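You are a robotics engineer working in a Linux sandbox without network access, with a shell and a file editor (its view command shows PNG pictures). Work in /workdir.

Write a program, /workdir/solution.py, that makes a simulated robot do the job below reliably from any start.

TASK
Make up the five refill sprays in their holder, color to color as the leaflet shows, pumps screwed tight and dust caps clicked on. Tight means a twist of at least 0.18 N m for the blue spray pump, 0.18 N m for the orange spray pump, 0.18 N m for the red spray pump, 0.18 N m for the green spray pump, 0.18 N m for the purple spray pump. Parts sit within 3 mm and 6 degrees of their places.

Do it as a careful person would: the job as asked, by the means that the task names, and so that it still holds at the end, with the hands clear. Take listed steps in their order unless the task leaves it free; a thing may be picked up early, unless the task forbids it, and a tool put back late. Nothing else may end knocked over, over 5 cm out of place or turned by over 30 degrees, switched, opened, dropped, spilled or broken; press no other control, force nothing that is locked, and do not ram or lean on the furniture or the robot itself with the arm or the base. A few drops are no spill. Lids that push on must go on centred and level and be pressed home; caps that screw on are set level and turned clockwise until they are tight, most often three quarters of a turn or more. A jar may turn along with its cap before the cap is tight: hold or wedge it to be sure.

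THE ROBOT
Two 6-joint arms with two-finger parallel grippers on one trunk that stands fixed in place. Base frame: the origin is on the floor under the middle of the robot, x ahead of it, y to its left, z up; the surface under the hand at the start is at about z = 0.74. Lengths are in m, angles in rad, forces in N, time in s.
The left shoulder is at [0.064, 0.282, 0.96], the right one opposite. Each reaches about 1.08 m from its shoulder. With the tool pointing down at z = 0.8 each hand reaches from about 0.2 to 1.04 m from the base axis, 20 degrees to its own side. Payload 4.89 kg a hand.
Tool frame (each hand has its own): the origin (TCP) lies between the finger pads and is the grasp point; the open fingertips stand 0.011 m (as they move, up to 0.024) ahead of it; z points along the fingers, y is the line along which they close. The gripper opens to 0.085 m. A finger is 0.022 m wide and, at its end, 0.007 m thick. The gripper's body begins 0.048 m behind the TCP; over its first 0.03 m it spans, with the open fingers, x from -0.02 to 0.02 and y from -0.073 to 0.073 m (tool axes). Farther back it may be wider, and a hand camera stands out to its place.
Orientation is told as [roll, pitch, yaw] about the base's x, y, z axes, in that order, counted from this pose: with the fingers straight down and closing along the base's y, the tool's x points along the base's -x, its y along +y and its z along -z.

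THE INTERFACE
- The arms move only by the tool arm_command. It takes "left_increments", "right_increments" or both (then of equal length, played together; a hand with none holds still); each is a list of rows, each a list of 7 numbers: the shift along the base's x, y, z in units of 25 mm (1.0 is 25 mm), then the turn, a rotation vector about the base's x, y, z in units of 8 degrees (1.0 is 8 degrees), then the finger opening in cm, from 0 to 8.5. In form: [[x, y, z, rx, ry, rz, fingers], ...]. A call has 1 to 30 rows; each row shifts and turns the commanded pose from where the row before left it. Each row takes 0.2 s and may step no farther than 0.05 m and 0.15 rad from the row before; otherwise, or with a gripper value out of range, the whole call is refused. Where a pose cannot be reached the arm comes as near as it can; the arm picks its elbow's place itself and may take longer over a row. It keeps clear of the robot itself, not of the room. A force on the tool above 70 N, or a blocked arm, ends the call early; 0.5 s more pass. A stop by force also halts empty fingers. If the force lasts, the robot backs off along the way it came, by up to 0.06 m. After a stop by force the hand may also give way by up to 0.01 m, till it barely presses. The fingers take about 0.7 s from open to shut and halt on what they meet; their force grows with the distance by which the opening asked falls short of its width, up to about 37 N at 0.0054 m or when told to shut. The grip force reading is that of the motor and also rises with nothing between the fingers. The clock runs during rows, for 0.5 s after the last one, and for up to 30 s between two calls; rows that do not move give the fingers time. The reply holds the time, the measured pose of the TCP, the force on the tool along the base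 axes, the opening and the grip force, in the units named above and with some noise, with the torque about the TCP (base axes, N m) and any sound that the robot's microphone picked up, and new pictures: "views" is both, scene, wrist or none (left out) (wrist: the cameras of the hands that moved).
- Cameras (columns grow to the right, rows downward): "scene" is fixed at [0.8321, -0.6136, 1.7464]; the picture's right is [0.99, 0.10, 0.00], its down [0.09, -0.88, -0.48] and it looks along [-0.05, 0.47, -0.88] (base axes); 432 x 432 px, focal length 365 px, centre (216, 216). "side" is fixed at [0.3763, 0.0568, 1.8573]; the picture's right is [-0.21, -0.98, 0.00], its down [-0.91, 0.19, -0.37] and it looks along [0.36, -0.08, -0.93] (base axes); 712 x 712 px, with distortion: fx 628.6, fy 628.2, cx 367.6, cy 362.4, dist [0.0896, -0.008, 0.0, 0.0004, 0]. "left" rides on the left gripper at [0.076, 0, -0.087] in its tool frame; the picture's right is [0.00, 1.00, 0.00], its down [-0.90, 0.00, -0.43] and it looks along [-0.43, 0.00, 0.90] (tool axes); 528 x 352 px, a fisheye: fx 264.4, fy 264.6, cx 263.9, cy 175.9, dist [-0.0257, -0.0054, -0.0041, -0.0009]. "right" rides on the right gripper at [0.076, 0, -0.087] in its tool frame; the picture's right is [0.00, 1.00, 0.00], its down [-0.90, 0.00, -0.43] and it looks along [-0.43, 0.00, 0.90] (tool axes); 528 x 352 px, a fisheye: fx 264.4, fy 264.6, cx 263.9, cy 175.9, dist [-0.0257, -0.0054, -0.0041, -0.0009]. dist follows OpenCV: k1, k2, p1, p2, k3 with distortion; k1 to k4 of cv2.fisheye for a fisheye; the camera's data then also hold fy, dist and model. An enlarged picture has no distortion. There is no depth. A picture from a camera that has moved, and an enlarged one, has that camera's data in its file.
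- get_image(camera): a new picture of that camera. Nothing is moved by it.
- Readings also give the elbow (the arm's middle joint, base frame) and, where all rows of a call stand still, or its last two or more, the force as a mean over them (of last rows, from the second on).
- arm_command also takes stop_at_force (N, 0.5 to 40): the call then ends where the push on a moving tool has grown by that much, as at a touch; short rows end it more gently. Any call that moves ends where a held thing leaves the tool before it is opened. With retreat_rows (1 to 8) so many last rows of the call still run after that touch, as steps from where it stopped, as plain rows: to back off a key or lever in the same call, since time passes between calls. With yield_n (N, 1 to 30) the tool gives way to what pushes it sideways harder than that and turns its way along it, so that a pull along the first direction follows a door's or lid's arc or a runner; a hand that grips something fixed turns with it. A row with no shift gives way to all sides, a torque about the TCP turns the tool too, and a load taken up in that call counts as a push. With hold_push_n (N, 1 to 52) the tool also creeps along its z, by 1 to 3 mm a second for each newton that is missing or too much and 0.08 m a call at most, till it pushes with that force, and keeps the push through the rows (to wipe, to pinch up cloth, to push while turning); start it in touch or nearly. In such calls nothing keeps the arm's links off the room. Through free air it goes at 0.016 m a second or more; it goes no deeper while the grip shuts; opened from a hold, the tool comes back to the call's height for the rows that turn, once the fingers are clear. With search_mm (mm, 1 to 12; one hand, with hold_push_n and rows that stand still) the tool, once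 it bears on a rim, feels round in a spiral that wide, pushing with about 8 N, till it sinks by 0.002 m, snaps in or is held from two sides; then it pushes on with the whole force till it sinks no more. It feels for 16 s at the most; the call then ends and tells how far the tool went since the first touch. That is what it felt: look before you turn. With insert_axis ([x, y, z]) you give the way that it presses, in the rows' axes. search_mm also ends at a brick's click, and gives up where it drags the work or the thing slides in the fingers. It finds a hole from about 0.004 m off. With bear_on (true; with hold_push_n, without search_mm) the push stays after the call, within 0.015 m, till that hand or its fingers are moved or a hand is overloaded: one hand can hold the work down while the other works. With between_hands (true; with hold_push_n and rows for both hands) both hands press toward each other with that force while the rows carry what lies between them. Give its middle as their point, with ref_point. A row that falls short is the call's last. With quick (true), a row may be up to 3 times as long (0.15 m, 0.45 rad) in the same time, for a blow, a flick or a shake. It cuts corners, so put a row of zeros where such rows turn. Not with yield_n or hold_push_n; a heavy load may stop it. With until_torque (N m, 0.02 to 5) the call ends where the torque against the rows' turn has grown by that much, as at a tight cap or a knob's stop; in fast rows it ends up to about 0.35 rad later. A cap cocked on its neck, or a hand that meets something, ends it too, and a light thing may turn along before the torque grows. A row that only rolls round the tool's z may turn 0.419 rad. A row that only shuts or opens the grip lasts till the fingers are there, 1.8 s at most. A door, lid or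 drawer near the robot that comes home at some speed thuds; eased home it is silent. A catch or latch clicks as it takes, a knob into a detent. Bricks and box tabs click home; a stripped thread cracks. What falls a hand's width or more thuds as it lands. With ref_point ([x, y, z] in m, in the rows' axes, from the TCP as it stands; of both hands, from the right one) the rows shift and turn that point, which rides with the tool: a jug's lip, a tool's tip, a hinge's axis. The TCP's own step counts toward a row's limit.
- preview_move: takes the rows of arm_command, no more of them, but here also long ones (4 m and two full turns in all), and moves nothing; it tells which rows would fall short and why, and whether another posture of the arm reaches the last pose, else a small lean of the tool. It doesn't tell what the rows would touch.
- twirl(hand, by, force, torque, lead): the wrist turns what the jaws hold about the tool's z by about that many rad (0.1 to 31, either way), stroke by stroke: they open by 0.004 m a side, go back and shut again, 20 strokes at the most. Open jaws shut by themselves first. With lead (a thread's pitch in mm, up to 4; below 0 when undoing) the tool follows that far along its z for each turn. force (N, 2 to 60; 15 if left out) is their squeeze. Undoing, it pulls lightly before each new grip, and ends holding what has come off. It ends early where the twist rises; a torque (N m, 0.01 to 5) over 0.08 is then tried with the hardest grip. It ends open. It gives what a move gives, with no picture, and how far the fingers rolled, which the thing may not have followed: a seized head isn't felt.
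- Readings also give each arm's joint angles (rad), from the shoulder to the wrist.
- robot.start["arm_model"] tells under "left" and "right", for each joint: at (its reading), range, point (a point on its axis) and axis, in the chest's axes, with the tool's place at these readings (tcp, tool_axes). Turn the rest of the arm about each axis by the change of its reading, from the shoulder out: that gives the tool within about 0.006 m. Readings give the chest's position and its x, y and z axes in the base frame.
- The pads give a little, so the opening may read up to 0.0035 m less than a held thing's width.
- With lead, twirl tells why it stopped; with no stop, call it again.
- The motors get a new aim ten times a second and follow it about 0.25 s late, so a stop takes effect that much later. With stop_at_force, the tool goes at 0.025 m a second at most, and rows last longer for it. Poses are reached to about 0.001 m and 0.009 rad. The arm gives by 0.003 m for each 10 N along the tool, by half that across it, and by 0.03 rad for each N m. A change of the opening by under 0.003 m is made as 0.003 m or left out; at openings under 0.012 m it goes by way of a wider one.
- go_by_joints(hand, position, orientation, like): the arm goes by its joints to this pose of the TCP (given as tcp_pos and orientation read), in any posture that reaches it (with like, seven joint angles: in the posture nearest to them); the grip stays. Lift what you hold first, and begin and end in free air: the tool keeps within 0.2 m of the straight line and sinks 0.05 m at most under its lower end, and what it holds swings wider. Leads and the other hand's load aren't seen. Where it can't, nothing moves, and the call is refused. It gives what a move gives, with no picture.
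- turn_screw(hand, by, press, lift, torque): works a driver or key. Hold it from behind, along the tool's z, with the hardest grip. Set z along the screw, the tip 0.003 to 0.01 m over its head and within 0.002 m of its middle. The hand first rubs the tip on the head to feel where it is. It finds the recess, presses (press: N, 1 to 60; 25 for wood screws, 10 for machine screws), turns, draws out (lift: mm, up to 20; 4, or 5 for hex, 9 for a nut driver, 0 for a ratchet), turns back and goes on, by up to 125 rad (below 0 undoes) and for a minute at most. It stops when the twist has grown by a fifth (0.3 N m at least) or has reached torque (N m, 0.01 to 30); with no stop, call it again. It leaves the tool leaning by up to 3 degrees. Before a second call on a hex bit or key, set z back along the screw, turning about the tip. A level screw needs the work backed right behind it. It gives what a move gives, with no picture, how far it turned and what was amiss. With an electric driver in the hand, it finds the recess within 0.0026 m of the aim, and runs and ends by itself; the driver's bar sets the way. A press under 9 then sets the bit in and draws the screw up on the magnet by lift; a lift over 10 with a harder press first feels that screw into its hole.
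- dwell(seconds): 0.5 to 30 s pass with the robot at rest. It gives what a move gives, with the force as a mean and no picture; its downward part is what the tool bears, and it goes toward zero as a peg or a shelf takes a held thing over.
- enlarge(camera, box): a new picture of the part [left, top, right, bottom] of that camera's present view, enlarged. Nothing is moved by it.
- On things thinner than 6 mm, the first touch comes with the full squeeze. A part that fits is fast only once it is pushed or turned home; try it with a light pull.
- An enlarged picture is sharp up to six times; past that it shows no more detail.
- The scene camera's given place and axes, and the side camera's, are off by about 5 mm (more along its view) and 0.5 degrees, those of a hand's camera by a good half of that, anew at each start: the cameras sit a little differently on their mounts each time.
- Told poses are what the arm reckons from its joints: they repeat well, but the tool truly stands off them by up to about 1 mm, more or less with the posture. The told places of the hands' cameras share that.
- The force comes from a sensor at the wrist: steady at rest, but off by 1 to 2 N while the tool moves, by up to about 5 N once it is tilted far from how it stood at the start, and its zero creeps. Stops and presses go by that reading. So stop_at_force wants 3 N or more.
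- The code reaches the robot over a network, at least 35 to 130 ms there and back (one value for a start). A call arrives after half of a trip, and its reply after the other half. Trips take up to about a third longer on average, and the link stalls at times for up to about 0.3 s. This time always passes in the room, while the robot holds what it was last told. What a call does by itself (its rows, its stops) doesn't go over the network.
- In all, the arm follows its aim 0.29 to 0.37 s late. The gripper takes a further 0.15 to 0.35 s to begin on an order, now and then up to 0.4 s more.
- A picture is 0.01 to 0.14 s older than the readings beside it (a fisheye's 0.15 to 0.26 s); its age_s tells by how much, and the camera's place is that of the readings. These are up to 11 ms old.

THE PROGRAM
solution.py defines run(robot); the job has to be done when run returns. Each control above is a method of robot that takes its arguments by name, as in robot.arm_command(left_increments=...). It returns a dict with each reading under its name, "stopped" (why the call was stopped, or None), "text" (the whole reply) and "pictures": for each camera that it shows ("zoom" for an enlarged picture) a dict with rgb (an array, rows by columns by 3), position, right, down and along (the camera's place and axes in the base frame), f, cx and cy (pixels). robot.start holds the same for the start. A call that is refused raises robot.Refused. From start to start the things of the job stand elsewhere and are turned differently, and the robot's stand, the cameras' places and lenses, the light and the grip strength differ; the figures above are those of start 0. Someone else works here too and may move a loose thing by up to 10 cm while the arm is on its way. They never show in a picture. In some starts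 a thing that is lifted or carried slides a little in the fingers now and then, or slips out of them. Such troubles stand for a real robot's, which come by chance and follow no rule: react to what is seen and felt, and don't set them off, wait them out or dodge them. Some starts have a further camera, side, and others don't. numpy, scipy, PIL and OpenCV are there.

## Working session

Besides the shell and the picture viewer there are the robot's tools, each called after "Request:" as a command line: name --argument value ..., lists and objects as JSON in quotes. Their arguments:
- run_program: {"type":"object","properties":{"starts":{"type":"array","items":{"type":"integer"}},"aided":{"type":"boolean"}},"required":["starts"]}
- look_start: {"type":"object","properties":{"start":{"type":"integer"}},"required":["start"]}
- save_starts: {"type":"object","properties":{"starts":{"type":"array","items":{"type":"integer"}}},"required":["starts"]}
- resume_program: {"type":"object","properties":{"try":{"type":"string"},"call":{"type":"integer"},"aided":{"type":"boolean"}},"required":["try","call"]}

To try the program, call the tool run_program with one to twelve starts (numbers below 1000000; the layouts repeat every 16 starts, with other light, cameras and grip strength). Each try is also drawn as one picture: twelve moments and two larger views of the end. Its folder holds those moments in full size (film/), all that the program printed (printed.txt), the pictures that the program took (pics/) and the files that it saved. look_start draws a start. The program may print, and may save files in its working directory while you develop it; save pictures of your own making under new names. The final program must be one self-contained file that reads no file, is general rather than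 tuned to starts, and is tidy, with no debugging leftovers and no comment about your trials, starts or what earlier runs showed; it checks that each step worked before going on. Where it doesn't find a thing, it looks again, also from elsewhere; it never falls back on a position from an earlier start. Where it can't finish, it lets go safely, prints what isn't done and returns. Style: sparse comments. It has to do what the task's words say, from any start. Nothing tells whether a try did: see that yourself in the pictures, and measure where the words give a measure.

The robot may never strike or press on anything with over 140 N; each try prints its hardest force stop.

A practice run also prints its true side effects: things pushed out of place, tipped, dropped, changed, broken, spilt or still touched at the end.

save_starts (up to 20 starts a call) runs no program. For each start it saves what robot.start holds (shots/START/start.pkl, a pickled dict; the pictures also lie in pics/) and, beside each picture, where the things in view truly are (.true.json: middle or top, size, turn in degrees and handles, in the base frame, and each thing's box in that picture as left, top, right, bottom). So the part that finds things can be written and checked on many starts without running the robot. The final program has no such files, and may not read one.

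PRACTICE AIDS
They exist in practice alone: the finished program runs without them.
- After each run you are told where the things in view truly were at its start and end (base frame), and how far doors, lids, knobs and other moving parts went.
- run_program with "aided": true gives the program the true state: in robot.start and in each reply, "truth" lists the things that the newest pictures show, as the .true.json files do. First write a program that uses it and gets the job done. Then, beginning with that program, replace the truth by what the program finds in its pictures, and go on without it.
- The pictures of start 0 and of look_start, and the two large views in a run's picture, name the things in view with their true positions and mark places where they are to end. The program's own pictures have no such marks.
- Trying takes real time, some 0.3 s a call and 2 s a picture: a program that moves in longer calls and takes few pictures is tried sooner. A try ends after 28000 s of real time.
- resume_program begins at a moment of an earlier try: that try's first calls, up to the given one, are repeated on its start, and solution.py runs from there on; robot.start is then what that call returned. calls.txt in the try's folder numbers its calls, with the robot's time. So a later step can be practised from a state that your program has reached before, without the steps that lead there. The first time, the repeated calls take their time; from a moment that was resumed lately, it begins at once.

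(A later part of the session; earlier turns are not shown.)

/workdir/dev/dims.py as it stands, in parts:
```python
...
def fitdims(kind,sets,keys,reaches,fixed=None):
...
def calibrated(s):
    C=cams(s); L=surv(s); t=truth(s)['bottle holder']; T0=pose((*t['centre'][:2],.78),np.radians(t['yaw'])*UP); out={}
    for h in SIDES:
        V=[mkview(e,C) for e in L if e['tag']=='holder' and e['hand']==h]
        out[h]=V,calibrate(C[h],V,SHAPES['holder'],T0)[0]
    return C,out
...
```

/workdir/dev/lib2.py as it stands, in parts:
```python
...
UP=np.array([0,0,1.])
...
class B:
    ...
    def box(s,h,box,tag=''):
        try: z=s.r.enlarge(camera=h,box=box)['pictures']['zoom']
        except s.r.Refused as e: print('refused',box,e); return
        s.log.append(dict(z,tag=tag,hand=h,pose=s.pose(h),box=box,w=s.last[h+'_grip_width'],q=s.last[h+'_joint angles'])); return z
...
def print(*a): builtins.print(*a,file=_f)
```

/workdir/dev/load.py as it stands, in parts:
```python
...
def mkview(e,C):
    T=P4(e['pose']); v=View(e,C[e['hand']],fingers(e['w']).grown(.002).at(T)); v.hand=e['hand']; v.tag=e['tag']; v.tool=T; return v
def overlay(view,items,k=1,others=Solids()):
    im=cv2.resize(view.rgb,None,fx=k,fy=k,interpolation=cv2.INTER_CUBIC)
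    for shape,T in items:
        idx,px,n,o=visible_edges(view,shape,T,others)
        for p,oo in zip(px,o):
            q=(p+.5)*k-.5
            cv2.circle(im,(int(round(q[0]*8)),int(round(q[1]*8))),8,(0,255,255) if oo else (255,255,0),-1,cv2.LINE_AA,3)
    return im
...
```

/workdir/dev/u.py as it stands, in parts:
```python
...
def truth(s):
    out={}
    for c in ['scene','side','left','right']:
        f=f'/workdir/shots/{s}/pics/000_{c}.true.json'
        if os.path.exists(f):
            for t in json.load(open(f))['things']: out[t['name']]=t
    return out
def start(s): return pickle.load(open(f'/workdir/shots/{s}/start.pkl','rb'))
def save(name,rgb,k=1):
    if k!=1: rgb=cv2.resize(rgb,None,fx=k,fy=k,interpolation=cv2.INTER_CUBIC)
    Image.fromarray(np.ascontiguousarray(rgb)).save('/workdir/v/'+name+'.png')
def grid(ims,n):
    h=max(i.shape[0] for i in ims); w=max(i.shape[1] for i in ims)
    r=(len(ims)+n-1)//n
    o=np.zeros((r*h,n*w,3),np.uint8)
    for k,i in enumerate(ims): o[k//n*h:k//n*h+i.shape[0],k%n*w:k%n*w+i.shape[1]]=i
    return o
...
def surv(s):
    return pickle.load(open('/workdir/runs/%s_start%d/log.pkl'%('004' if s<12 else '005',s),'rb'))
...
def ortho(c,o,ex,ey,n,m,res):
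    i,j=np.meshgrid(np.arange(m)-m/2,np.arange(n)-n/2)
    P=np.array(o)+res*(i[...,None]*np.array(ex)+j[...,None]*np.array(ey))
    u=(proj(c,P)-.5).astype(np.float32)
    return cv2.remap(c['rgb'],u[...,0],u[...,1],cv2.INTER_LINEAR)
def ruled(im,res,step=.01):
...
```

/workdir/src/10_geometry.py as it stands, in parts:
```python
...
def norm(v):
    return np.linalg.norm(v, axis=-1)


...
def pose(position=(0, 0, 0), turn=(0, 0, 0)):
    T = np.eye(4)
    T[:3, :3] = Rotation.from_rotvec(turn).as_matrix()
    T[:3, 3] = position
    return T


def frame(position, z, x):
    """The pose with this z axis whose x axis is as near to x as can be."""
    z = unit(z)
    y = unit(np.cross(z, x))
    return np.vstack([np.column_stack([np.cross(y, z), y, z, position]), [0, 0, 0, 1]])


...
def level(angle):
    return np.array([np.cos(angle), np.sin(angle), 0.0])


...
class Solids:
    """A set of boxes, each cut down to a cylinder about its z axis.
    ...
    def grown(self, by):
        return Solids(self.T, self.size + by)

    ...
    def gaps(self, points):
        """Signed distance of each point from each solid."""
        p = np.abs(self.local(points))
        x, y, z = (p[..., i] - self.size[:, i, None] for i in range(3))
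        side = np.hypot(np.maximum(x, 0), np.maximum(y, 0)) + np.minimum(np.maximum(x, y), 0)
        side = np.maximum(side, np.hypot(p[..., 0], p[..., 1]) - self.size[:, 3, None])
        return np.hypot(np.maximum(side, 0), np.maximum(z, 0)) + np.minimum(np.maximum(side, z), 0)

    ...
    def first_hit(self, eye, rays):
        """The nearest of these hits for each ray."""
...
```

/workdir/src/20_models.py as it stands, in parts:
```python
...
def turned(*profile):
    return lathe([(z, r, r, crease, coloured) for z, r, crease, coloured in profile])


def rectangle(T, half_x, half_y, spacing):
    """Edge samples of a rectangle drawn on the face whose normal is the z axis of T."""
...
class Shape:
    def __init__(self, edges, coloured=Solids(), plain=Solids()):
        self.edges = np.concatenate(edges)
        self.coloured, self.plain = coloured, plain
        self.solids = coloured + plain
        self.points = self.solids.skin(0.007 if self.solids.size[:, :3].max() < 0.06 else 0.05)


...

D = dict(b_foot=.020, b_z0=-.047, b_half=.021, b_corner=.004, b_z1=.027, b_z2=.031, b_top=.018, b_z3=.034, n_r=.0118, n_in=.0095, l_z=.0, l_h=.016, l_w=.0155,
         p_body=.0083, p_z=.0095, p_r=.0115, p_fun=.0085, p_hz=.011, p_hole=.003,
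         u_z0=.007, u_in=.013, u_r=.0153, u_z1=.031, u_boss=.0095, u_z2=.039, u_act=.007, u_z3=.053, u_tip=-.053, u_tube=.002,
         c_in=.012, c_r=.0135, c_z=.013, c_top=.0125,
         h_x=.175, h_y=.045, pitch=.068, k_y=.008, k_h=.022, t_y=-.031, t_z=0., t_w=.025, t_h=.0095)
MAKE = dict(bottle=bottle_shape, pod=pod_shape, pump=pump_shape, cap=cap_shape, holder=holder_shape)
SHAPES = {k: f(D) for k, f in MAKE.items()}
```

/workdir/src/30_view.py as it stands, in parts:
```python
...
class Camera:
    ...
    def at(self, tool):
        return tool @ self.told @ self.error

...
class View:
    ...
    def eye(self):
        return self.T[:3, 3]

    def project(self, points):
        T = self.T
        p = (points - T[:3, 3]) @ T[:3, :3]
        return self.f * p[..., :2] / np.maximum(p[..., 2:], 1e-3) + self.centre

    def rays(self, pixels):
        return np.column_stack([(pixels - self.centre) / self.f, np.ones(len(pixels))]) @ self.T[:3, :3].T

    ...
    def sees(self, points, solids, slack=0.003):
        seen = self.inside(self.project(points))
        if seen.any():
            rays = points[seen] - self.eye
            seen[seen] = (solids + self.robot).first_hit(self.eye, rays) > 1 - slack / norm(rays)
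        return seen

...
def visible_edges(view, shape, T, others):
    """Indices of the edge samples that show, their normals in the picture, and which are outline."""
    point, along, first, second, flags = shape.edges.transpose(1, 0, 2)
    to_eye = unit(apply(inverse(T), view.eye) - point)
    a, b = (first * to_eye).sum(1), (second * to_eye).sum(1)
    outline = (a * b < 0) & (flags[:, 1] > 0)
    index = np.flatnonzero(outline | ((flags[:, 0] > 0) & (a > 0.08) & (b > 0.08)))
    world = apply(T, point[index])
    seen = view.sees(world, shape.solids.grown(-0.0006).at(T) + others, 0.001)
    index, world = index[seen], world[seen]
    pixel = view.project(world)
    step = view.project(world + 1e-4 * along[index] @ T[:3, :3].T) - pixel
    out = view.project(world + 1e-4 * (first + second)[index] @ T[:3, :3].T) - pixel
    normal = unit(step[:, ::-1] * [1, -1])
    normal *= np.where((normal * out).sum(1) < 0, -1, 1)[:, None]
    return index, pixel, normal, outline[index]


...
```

View /workdir/v/a.png

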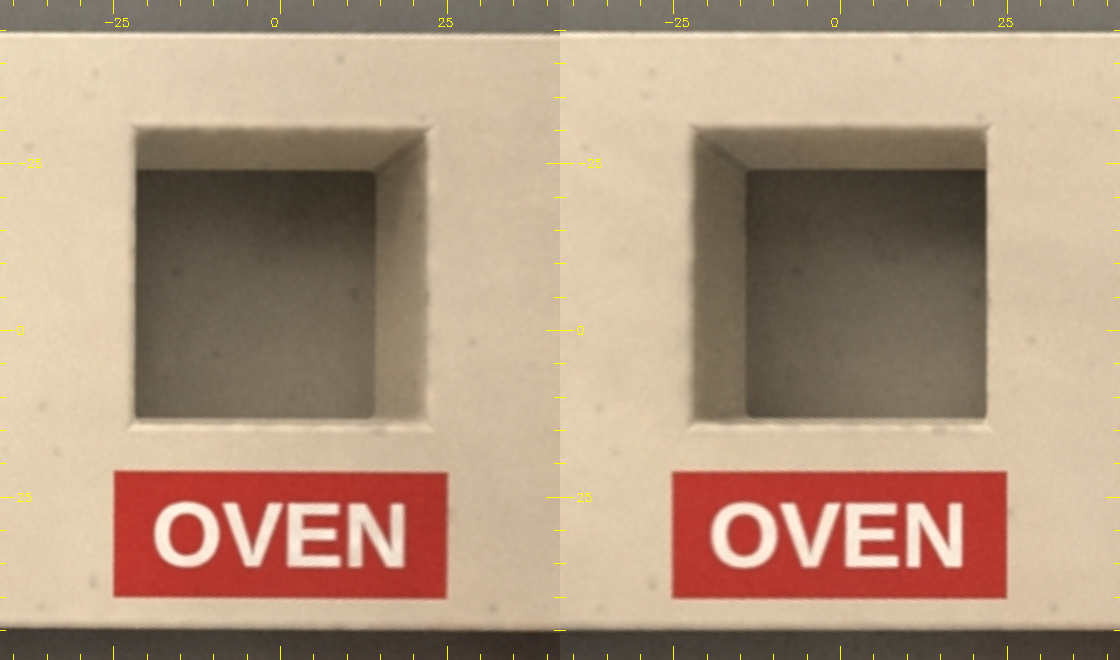

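```bash
cd /workdir/dev; python - <<'E'
import re
p='/workdir/src/20_models.py'; s=open(p).read()
s=s.replace("h_x=.175, h_y=.045, pitch=.068, k_y=.008, k_h=.022, t_y=-.031, t_z=0.,","h_x=.1747, h_y=.0447, pitch=.068, k_y=.008, k_h=.0221, t_y=-.0307, t_z=0.0003,")
open(p,'w').write(s)
E
cat > dims2.py <<'E'
from dims import *
C,o=calibrated(14); L=[e for e in pickle.load(open('/workdir/runs/003_start14/log.pkl','rb')) if 'rgb' in e and e['f']>300]
tr=truth(14); ims=[]
KEYS=dict(bottle='b_half b_corner b_z1 b_z2 b_top n_r n_in l_z l_h l_w b_z0',pod='p_body p_z p_r p_fun p_hz p_hole',pump='u_z0 u_in u_r u_z1 u_boss u_z2 u_act u_tip u_tube',cap='c_r c_z c_top')
for kind,name in dict(bottle='green refill bottle',pod='red refill pod',pump='orange spray pump',cap='orange dust cap').items():
    V=[mkview(e,C) for e in L if e['tag']==name]; t=tr[name]
    T=pose(t['centre'],np.radians(t['yaw'])*UP)
    if kind=='pump':
        best=max((fit(SHAPES[kind],frame(t['centre'],level(a),UP),V,Solids(),(.008,.005,.003,.002,.001),[.01]*3+[.3]*3,name.split()[0]) for a in np.arange(12)*np.pi/6),key=lambda r:r[1]); T=best[0]
    T,q=fit(SHAPES[kind],T,V,Solids(),(.004,.003,.002,.001),[.005]*3+[.003,.003,.1] if kind!='pump' else [.003]*3+[.1]*3,name.split()[0])
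    S=dict(views=V,T=T,prior=[.003]*3+([.1]*3 if kind=='pump' else [.001,.001,.1]))
    fitdims(kind,[S],KEYS[kind].split(),[.002]*3+[.0012]*4+[.0006]*4)
    print(q,np.round(S['T'][:3,3],4),t['centre'],np.round(S['T'][:3,2],3))
    for v in (V[0],V[-2],V[-1]):
        im=overlay(v,[(SHAPES[kind],S['T'])],1); c=v.project(S['T'][:3,3]).astype(int); c=np.clip(c,200,328); ims.append(im[c[1]-200:c[1]+200,c[0]-200:c[0]+200])
save('a',grid([ims[i+3*j] for i in range(3) for j in range(4)],4))
E
python dims2.py | sed 's/np.float64//g'
```

```text
bottle med 0.154 {'b_half': (21.01), 'b_corner': (5.72), 'b_z1': (28.81), 'b_z2': (31.2), 'b_top': (19.8), 'n_r': (11.64), 'n_in': (8.93), 'l_z': (1.55), 'l_h': (16.0), 'l_w': (15.03), 'b_z0': (-44.21)}
0.6057716798274637 [0.4917 0.3414 0.7895] [0.491, 0.341, 0.789] [0.001 0.001 1.   ]
pod med 0.115 {'p_body': (8.11), 'p_z': (9.18), 'p_r': (11.44), 'p_fun': (8.21), 'p_hz': (11.0), 'p_hole': (3.0)}
0.8444904596134923 [0.6945 0.2987 0.7635] [0.694, 0.298, 0.762] [0.003 0.003 1.   ]
pump med 0.191 {'u_z0': (7.33), 'u_in': (14.06), 'u_r': (15.51), 'u_z1': (31.27), 'u_boss': (9.56), 'u_z2': (38.98), 'u_act': (7.1), 'u_tip': (-52.12), 'u_tube': (1.91)}
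0.7616487643202993 [0.9488 0.2495 0.7561] [0.949, 0.25, 0.755] [0.63  0.777 0.009]
cap med 0.122 {'c_r': (13.46), 'c_z': (13.33), 'c_top': (12.59)}
0.8725580749222439 [0.9659 0.3616 0.755 ] [0.965, 0.362, 0.754] [ 0.001 -0.     1.   ]
```

View /workdir/v/a.png

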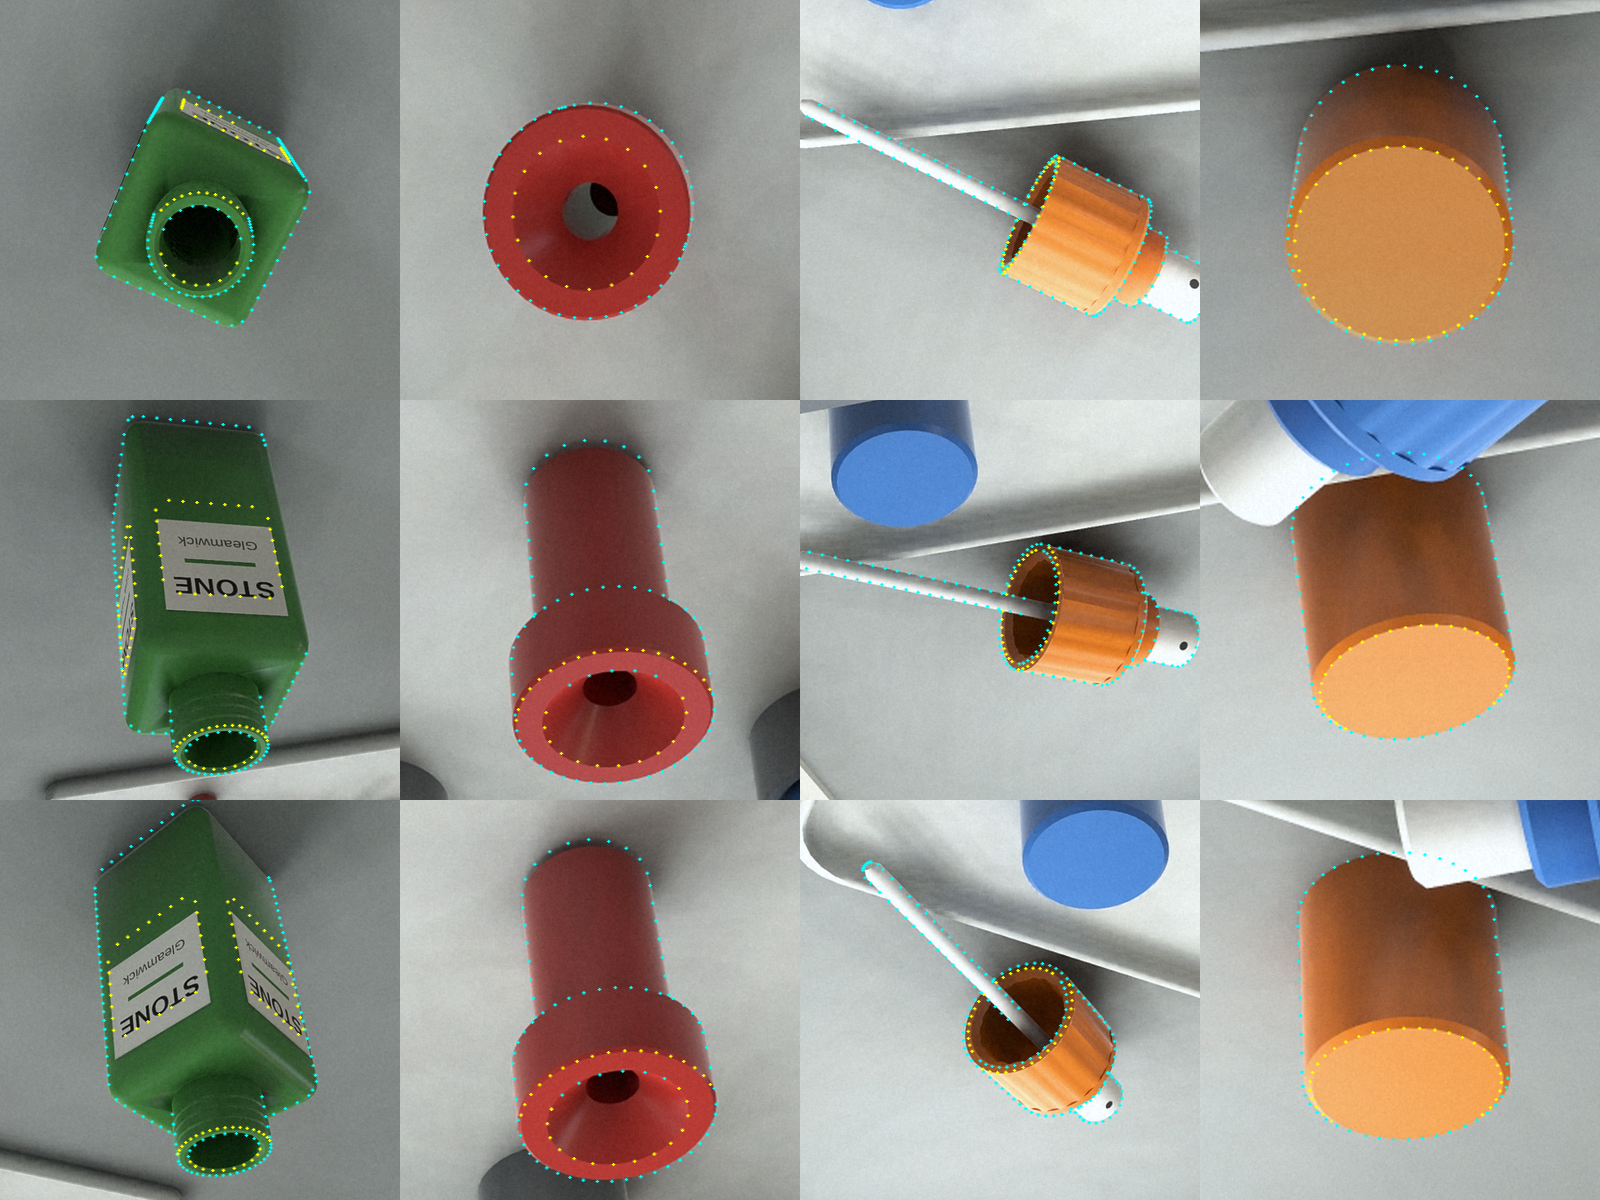

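```bash
cd /workdir/dev; python - <<'E'
p='/workdir/src/20_models.py'; s=open(p).read()
s=s.replace("l_z=.0, l_h=.016, l_w=.0155","l_z=.007, l_h=.015, l_w=.015").replace("n_in=.0095","n_in=.009")
s=s.replace("""        self.points = self.solids""","""        self.sunk = (self.edges[:, 4, 0] > 0) & (self.solids.gaps(self.edges[:, 0]).min(0) < -0.002)
        self.points = self.solids""")
open(p,'w').write(s)
p='/workdir/src/30_view.py'; s=open(p).read()
s=s.replace("""    seen = view.sees(world, shape.solids.grown(-0.0006).at(T) + others, 0.001)
""","""    seen = view.sees(world, shape.solids.grown(-0.0006).at(T) + others, np.where(shape.sunk[index], 0.014, 0.001))
""")
s=s.replace("""            rays = points[seen] - self.eye
            seen[seen] = (solids + self.robot).first_hit(self.eye, rays) > 1 - slack / norm(rays)""","""            rays = points - self.eye
            seen[seen] = (solids + self.robot).first_hit(self.eye, rays[seen]) > (1 - slack / norm(rays))[seen]""")
open(p,'w').write(s)
E
sed -i "s/l_w b_z0'/l_w b_z0 b_foot'/" dims2.py; python dims2.py | sed 's/np.float64//g'
cat > look1.py <<'E'
from dims import *
C,o=calibrated(14); L=[e for e in pickle.load(open('/workdir/runs/003_start14/log.pkl','rb')) if 'rgb' in e]
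C1,o1=calibrated(1)
def cd(v): return dict(position=v.eye,right=v.T[:3,0],down=v.T[:3,1],along=v.T[:3,2],f=v.f,cx=v.centre[0]+.5,cy=v.centre[1]+.5,rgb=v.rgb)
V=[mkview(e,C1) for e in surv(1) if e['tag']=='survey']
ims=[]
for z in (.744,.81):
  for v in V[:4]:
    ims.append(ruled(ortho(cd(v),[.742,.39,z],[0,-1,0],[-1,0,0],400,400,.0008),.0008))
print([v.eye.round(2) for v in V])
save('a',grid(ims,4))
E
python look1.py
```

```text
bottle med 0.151 {'b_half': (20.99), 'b_corner': (5.51), 'b_z1': (29.0), 'b_z2': (31.45), 'b_top': (19.8), 'n_r': (11.77), 'n_in': (8.92), 'l_z': (8.11), 'l_h': (15.12), 'l_w': (15.09), 'b_z0': (-44.5), 'b_foot': (18.52)}
0.7230380516434857 [0.4917 0.3414 0.7893] [0.491, 0.341, 0.789] [0.002 0.001 1.   ]
pod med 0.115 {'p_body': (8.11), 'p_z': (9.18), 'p_r': (11.44), 'p_fun': (8.21), 'p_hz': (11.0), 'p_hole': (3.0)}
0.8444904596134923 [0.6945 0.2987 0.7635] [0.694, 0.298, 0.762] [0.003 0.003 1.   ]
pump med 0.191 {'u_z0': (7.33), 'u_in': (14.06), 'u_r': (15.51), 'u_z1': (31.27), 'u_boss': (9.56), 'u_z2': (38.98), 'u_act': (7.1), 'u_tip': (-52.12), 'u_tube': (1.91)}
0.7616487643202993 [0.9488 0.2495 0.7561] [0.949, 0.25, 0.755] [0.63  0.777 0.009]
cap med 0.122 {'c_r': (13.46), 'c_z': (13.33), 'c_top': (12.59)}
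0.8725580749222439 [0.9659 0.3616 0.755 ] [0.965, 0.362, 0.754] [ 0.001 -0.     1.   ]
[array([0.44, 0.47, 1.21]), array([0.72, 0.47, 1.21]), array([0.72, 0.2 , 1.21]), array([0.44, 0.2 , 1.21]), array([ 0.44, -0.25,  1.2 ]), array([ 0.72, -0.26,  1.2 ]), array([ 0.72, -0.06,  1.21]), array([ 0.44, -0.06,  1.21])]
```

View /workdir/v/a.png

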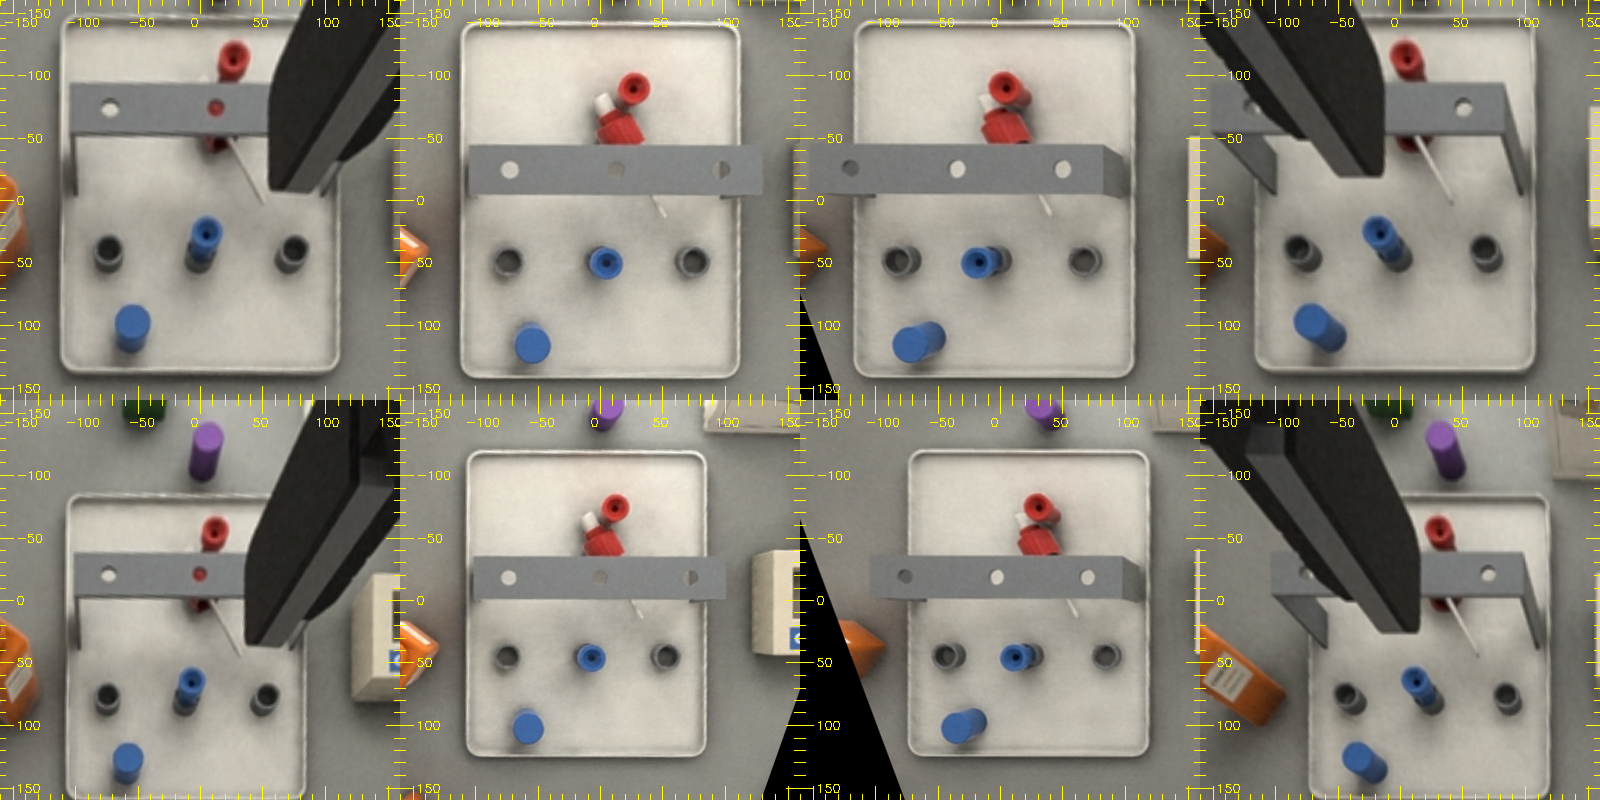

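```bash
cd /workdir/dev; sed -i 's/.min(0) < -0.002)/.min(0) < -0.001)/' ../src/20_models.py; python dims2.py | sed 's/np.float64//g' | sed -n 3p; cat > dims3.py <<'E'
from dims import *
def tray_shape(D):
    e=[rectangle(pose((0,0,D['y_z'])),D['y_hx'],D['y_hy'],.02),rectangle(pose((D['r_x'],0,D['r_z'])),D['r_hx'],D['r_hy'],.008)]
    for y in (-D['s_y'],0,D['s_y']):
        c=turned((.004,D['s_r'],0,0),(D['s_z'],D['s_r'],1,0),(D['s_z'],D['s_in'],1,0),(D['s_z']-.001,D['s_in'],0,0)); c[:,0]+=[D['s_x'],y,0]
        if y: e.append(c)
    return Shape(e,plain=box((-.14,-.11,0),(.14,.11,.003)))
MAKE['tray']=tray_shape; D.update(y_z=.012,y_hx=.14,y_hy=.11,r_x=.019,r_z=.072,r_hx=.017,r_hy=.1,s_y=.073,s_r=.012,s_z=.02,s_in=.009,s_x=-.048)
sets=[]
for s,c in ((1,(.742,.39)),(7,(.742,.29)),(8,(.742,.44)),(2,(.792,.34)),(9,(.792,.29)),(6,(.792,.39))):
    C,o=calibrated(s); V=[mkview(e,C) for e in surv(s) if e['tag']=='survey'][:4]
    sets.append(dict(views=V,T=pose((*c,.741)),prior=[.005,.005,.0003,.001,.001,.01]))
fitdims('tray',sets,'y_z y_hx y_hy r_x r_z r_hx r_hy s_y s_r s_z s_in s_x'.split(),[.005]*3+[.003]*4+[.002]*4)
print([S['T'][:3,3].round(4) for S in sets])
# leaflet
st=start(0)['pictures']['side']; 
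def ray(u,v):
    p=cv2.undistortPoints(np.array([[[u,v]]],float),np.array([[st['f'],0,st['cx']],[0,st['fy'],st['cy']],[0,0,1]]),np.array(st['dist']))[0,0]
    return p[0]*np.array(st['right'])+p[1]*np.array(st['down'])+np.array(st['along'])
o=np.array(st['position']); B=[o+r*(.742-o[2])/r[2] for r in (ray(250,331),ray(464,299))]; print(np.round(B,3))
for z in (.98,1.0,1.02,1.04): print(z,np.round([o+r*(z-o[2])/r[2] for r in (ray(212,188),ray(464,149))],3).tolist())
L=[e for e in pickle.load(open('/workdir/runs/003_start14/log.pkl','rb')) if 'rgb' in e]
V=[e['rgb'] for e in surv(0) if e['tag']=='survey']
save('a',grid([L[10]['rgb'][:,100:428],L[20]['rgb'][:,100:428],cv2.resize(V[1],(352,352)),cv2.resize(V[2],(352,352)),cv2.resize(V[5],(352,352)),cv2.resize(V[4],(352,352))],3),1.3)
E
python dims3.py | sed 's/np.float64//g'
```

```text
pod med 0.118 {'p_body': (8.11), 'p_z': (9.18), 'p_r': (11.44), 'p_fun': (8.22), 'p_hz': (13.56), 'p_hole': (3.13)}
tray med 0.391 {'y_z': (10.29), 'y_hx': (138.6), 'y_hy': (110.27), 'r_x': (19.03), 'r_z': (72.14), 'r_hx': (17.1), 'r_hy': (100.01), 's_y': (71.97), 's_r': (8.95), 's_z': (18.39), 's_in': (9.0), 's_x': (-46.27)}
[array([0.7409, 0.3913, 0.7419]), array([0.7404, 0.2906, 0.74  ]), array([0.7393, 0.4394, 0.7399]), array([0.7922, 0.3402, 0.7421]), array([0.7926, 0.2904, 0.7416]), array([0.7897, 0.3897, 0.7404])]
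[[ 0.925  0.175  0.742]
 [ 0.907 -0.25   0.742]]
0.98 [[1.081, 0.174, 0.98], [1.073, -0.259, 0.98]]
1.0 [[1.065, 0.171, 1.0], [1.057, -0.252, 1.0]]
1.02 [[1.049, 0.169, 1.02], [1.041, -0.244, 1.02]]
1.04 [[1.033, 0.166, 1.04], [1.025, -0.237, 1.04]]
```

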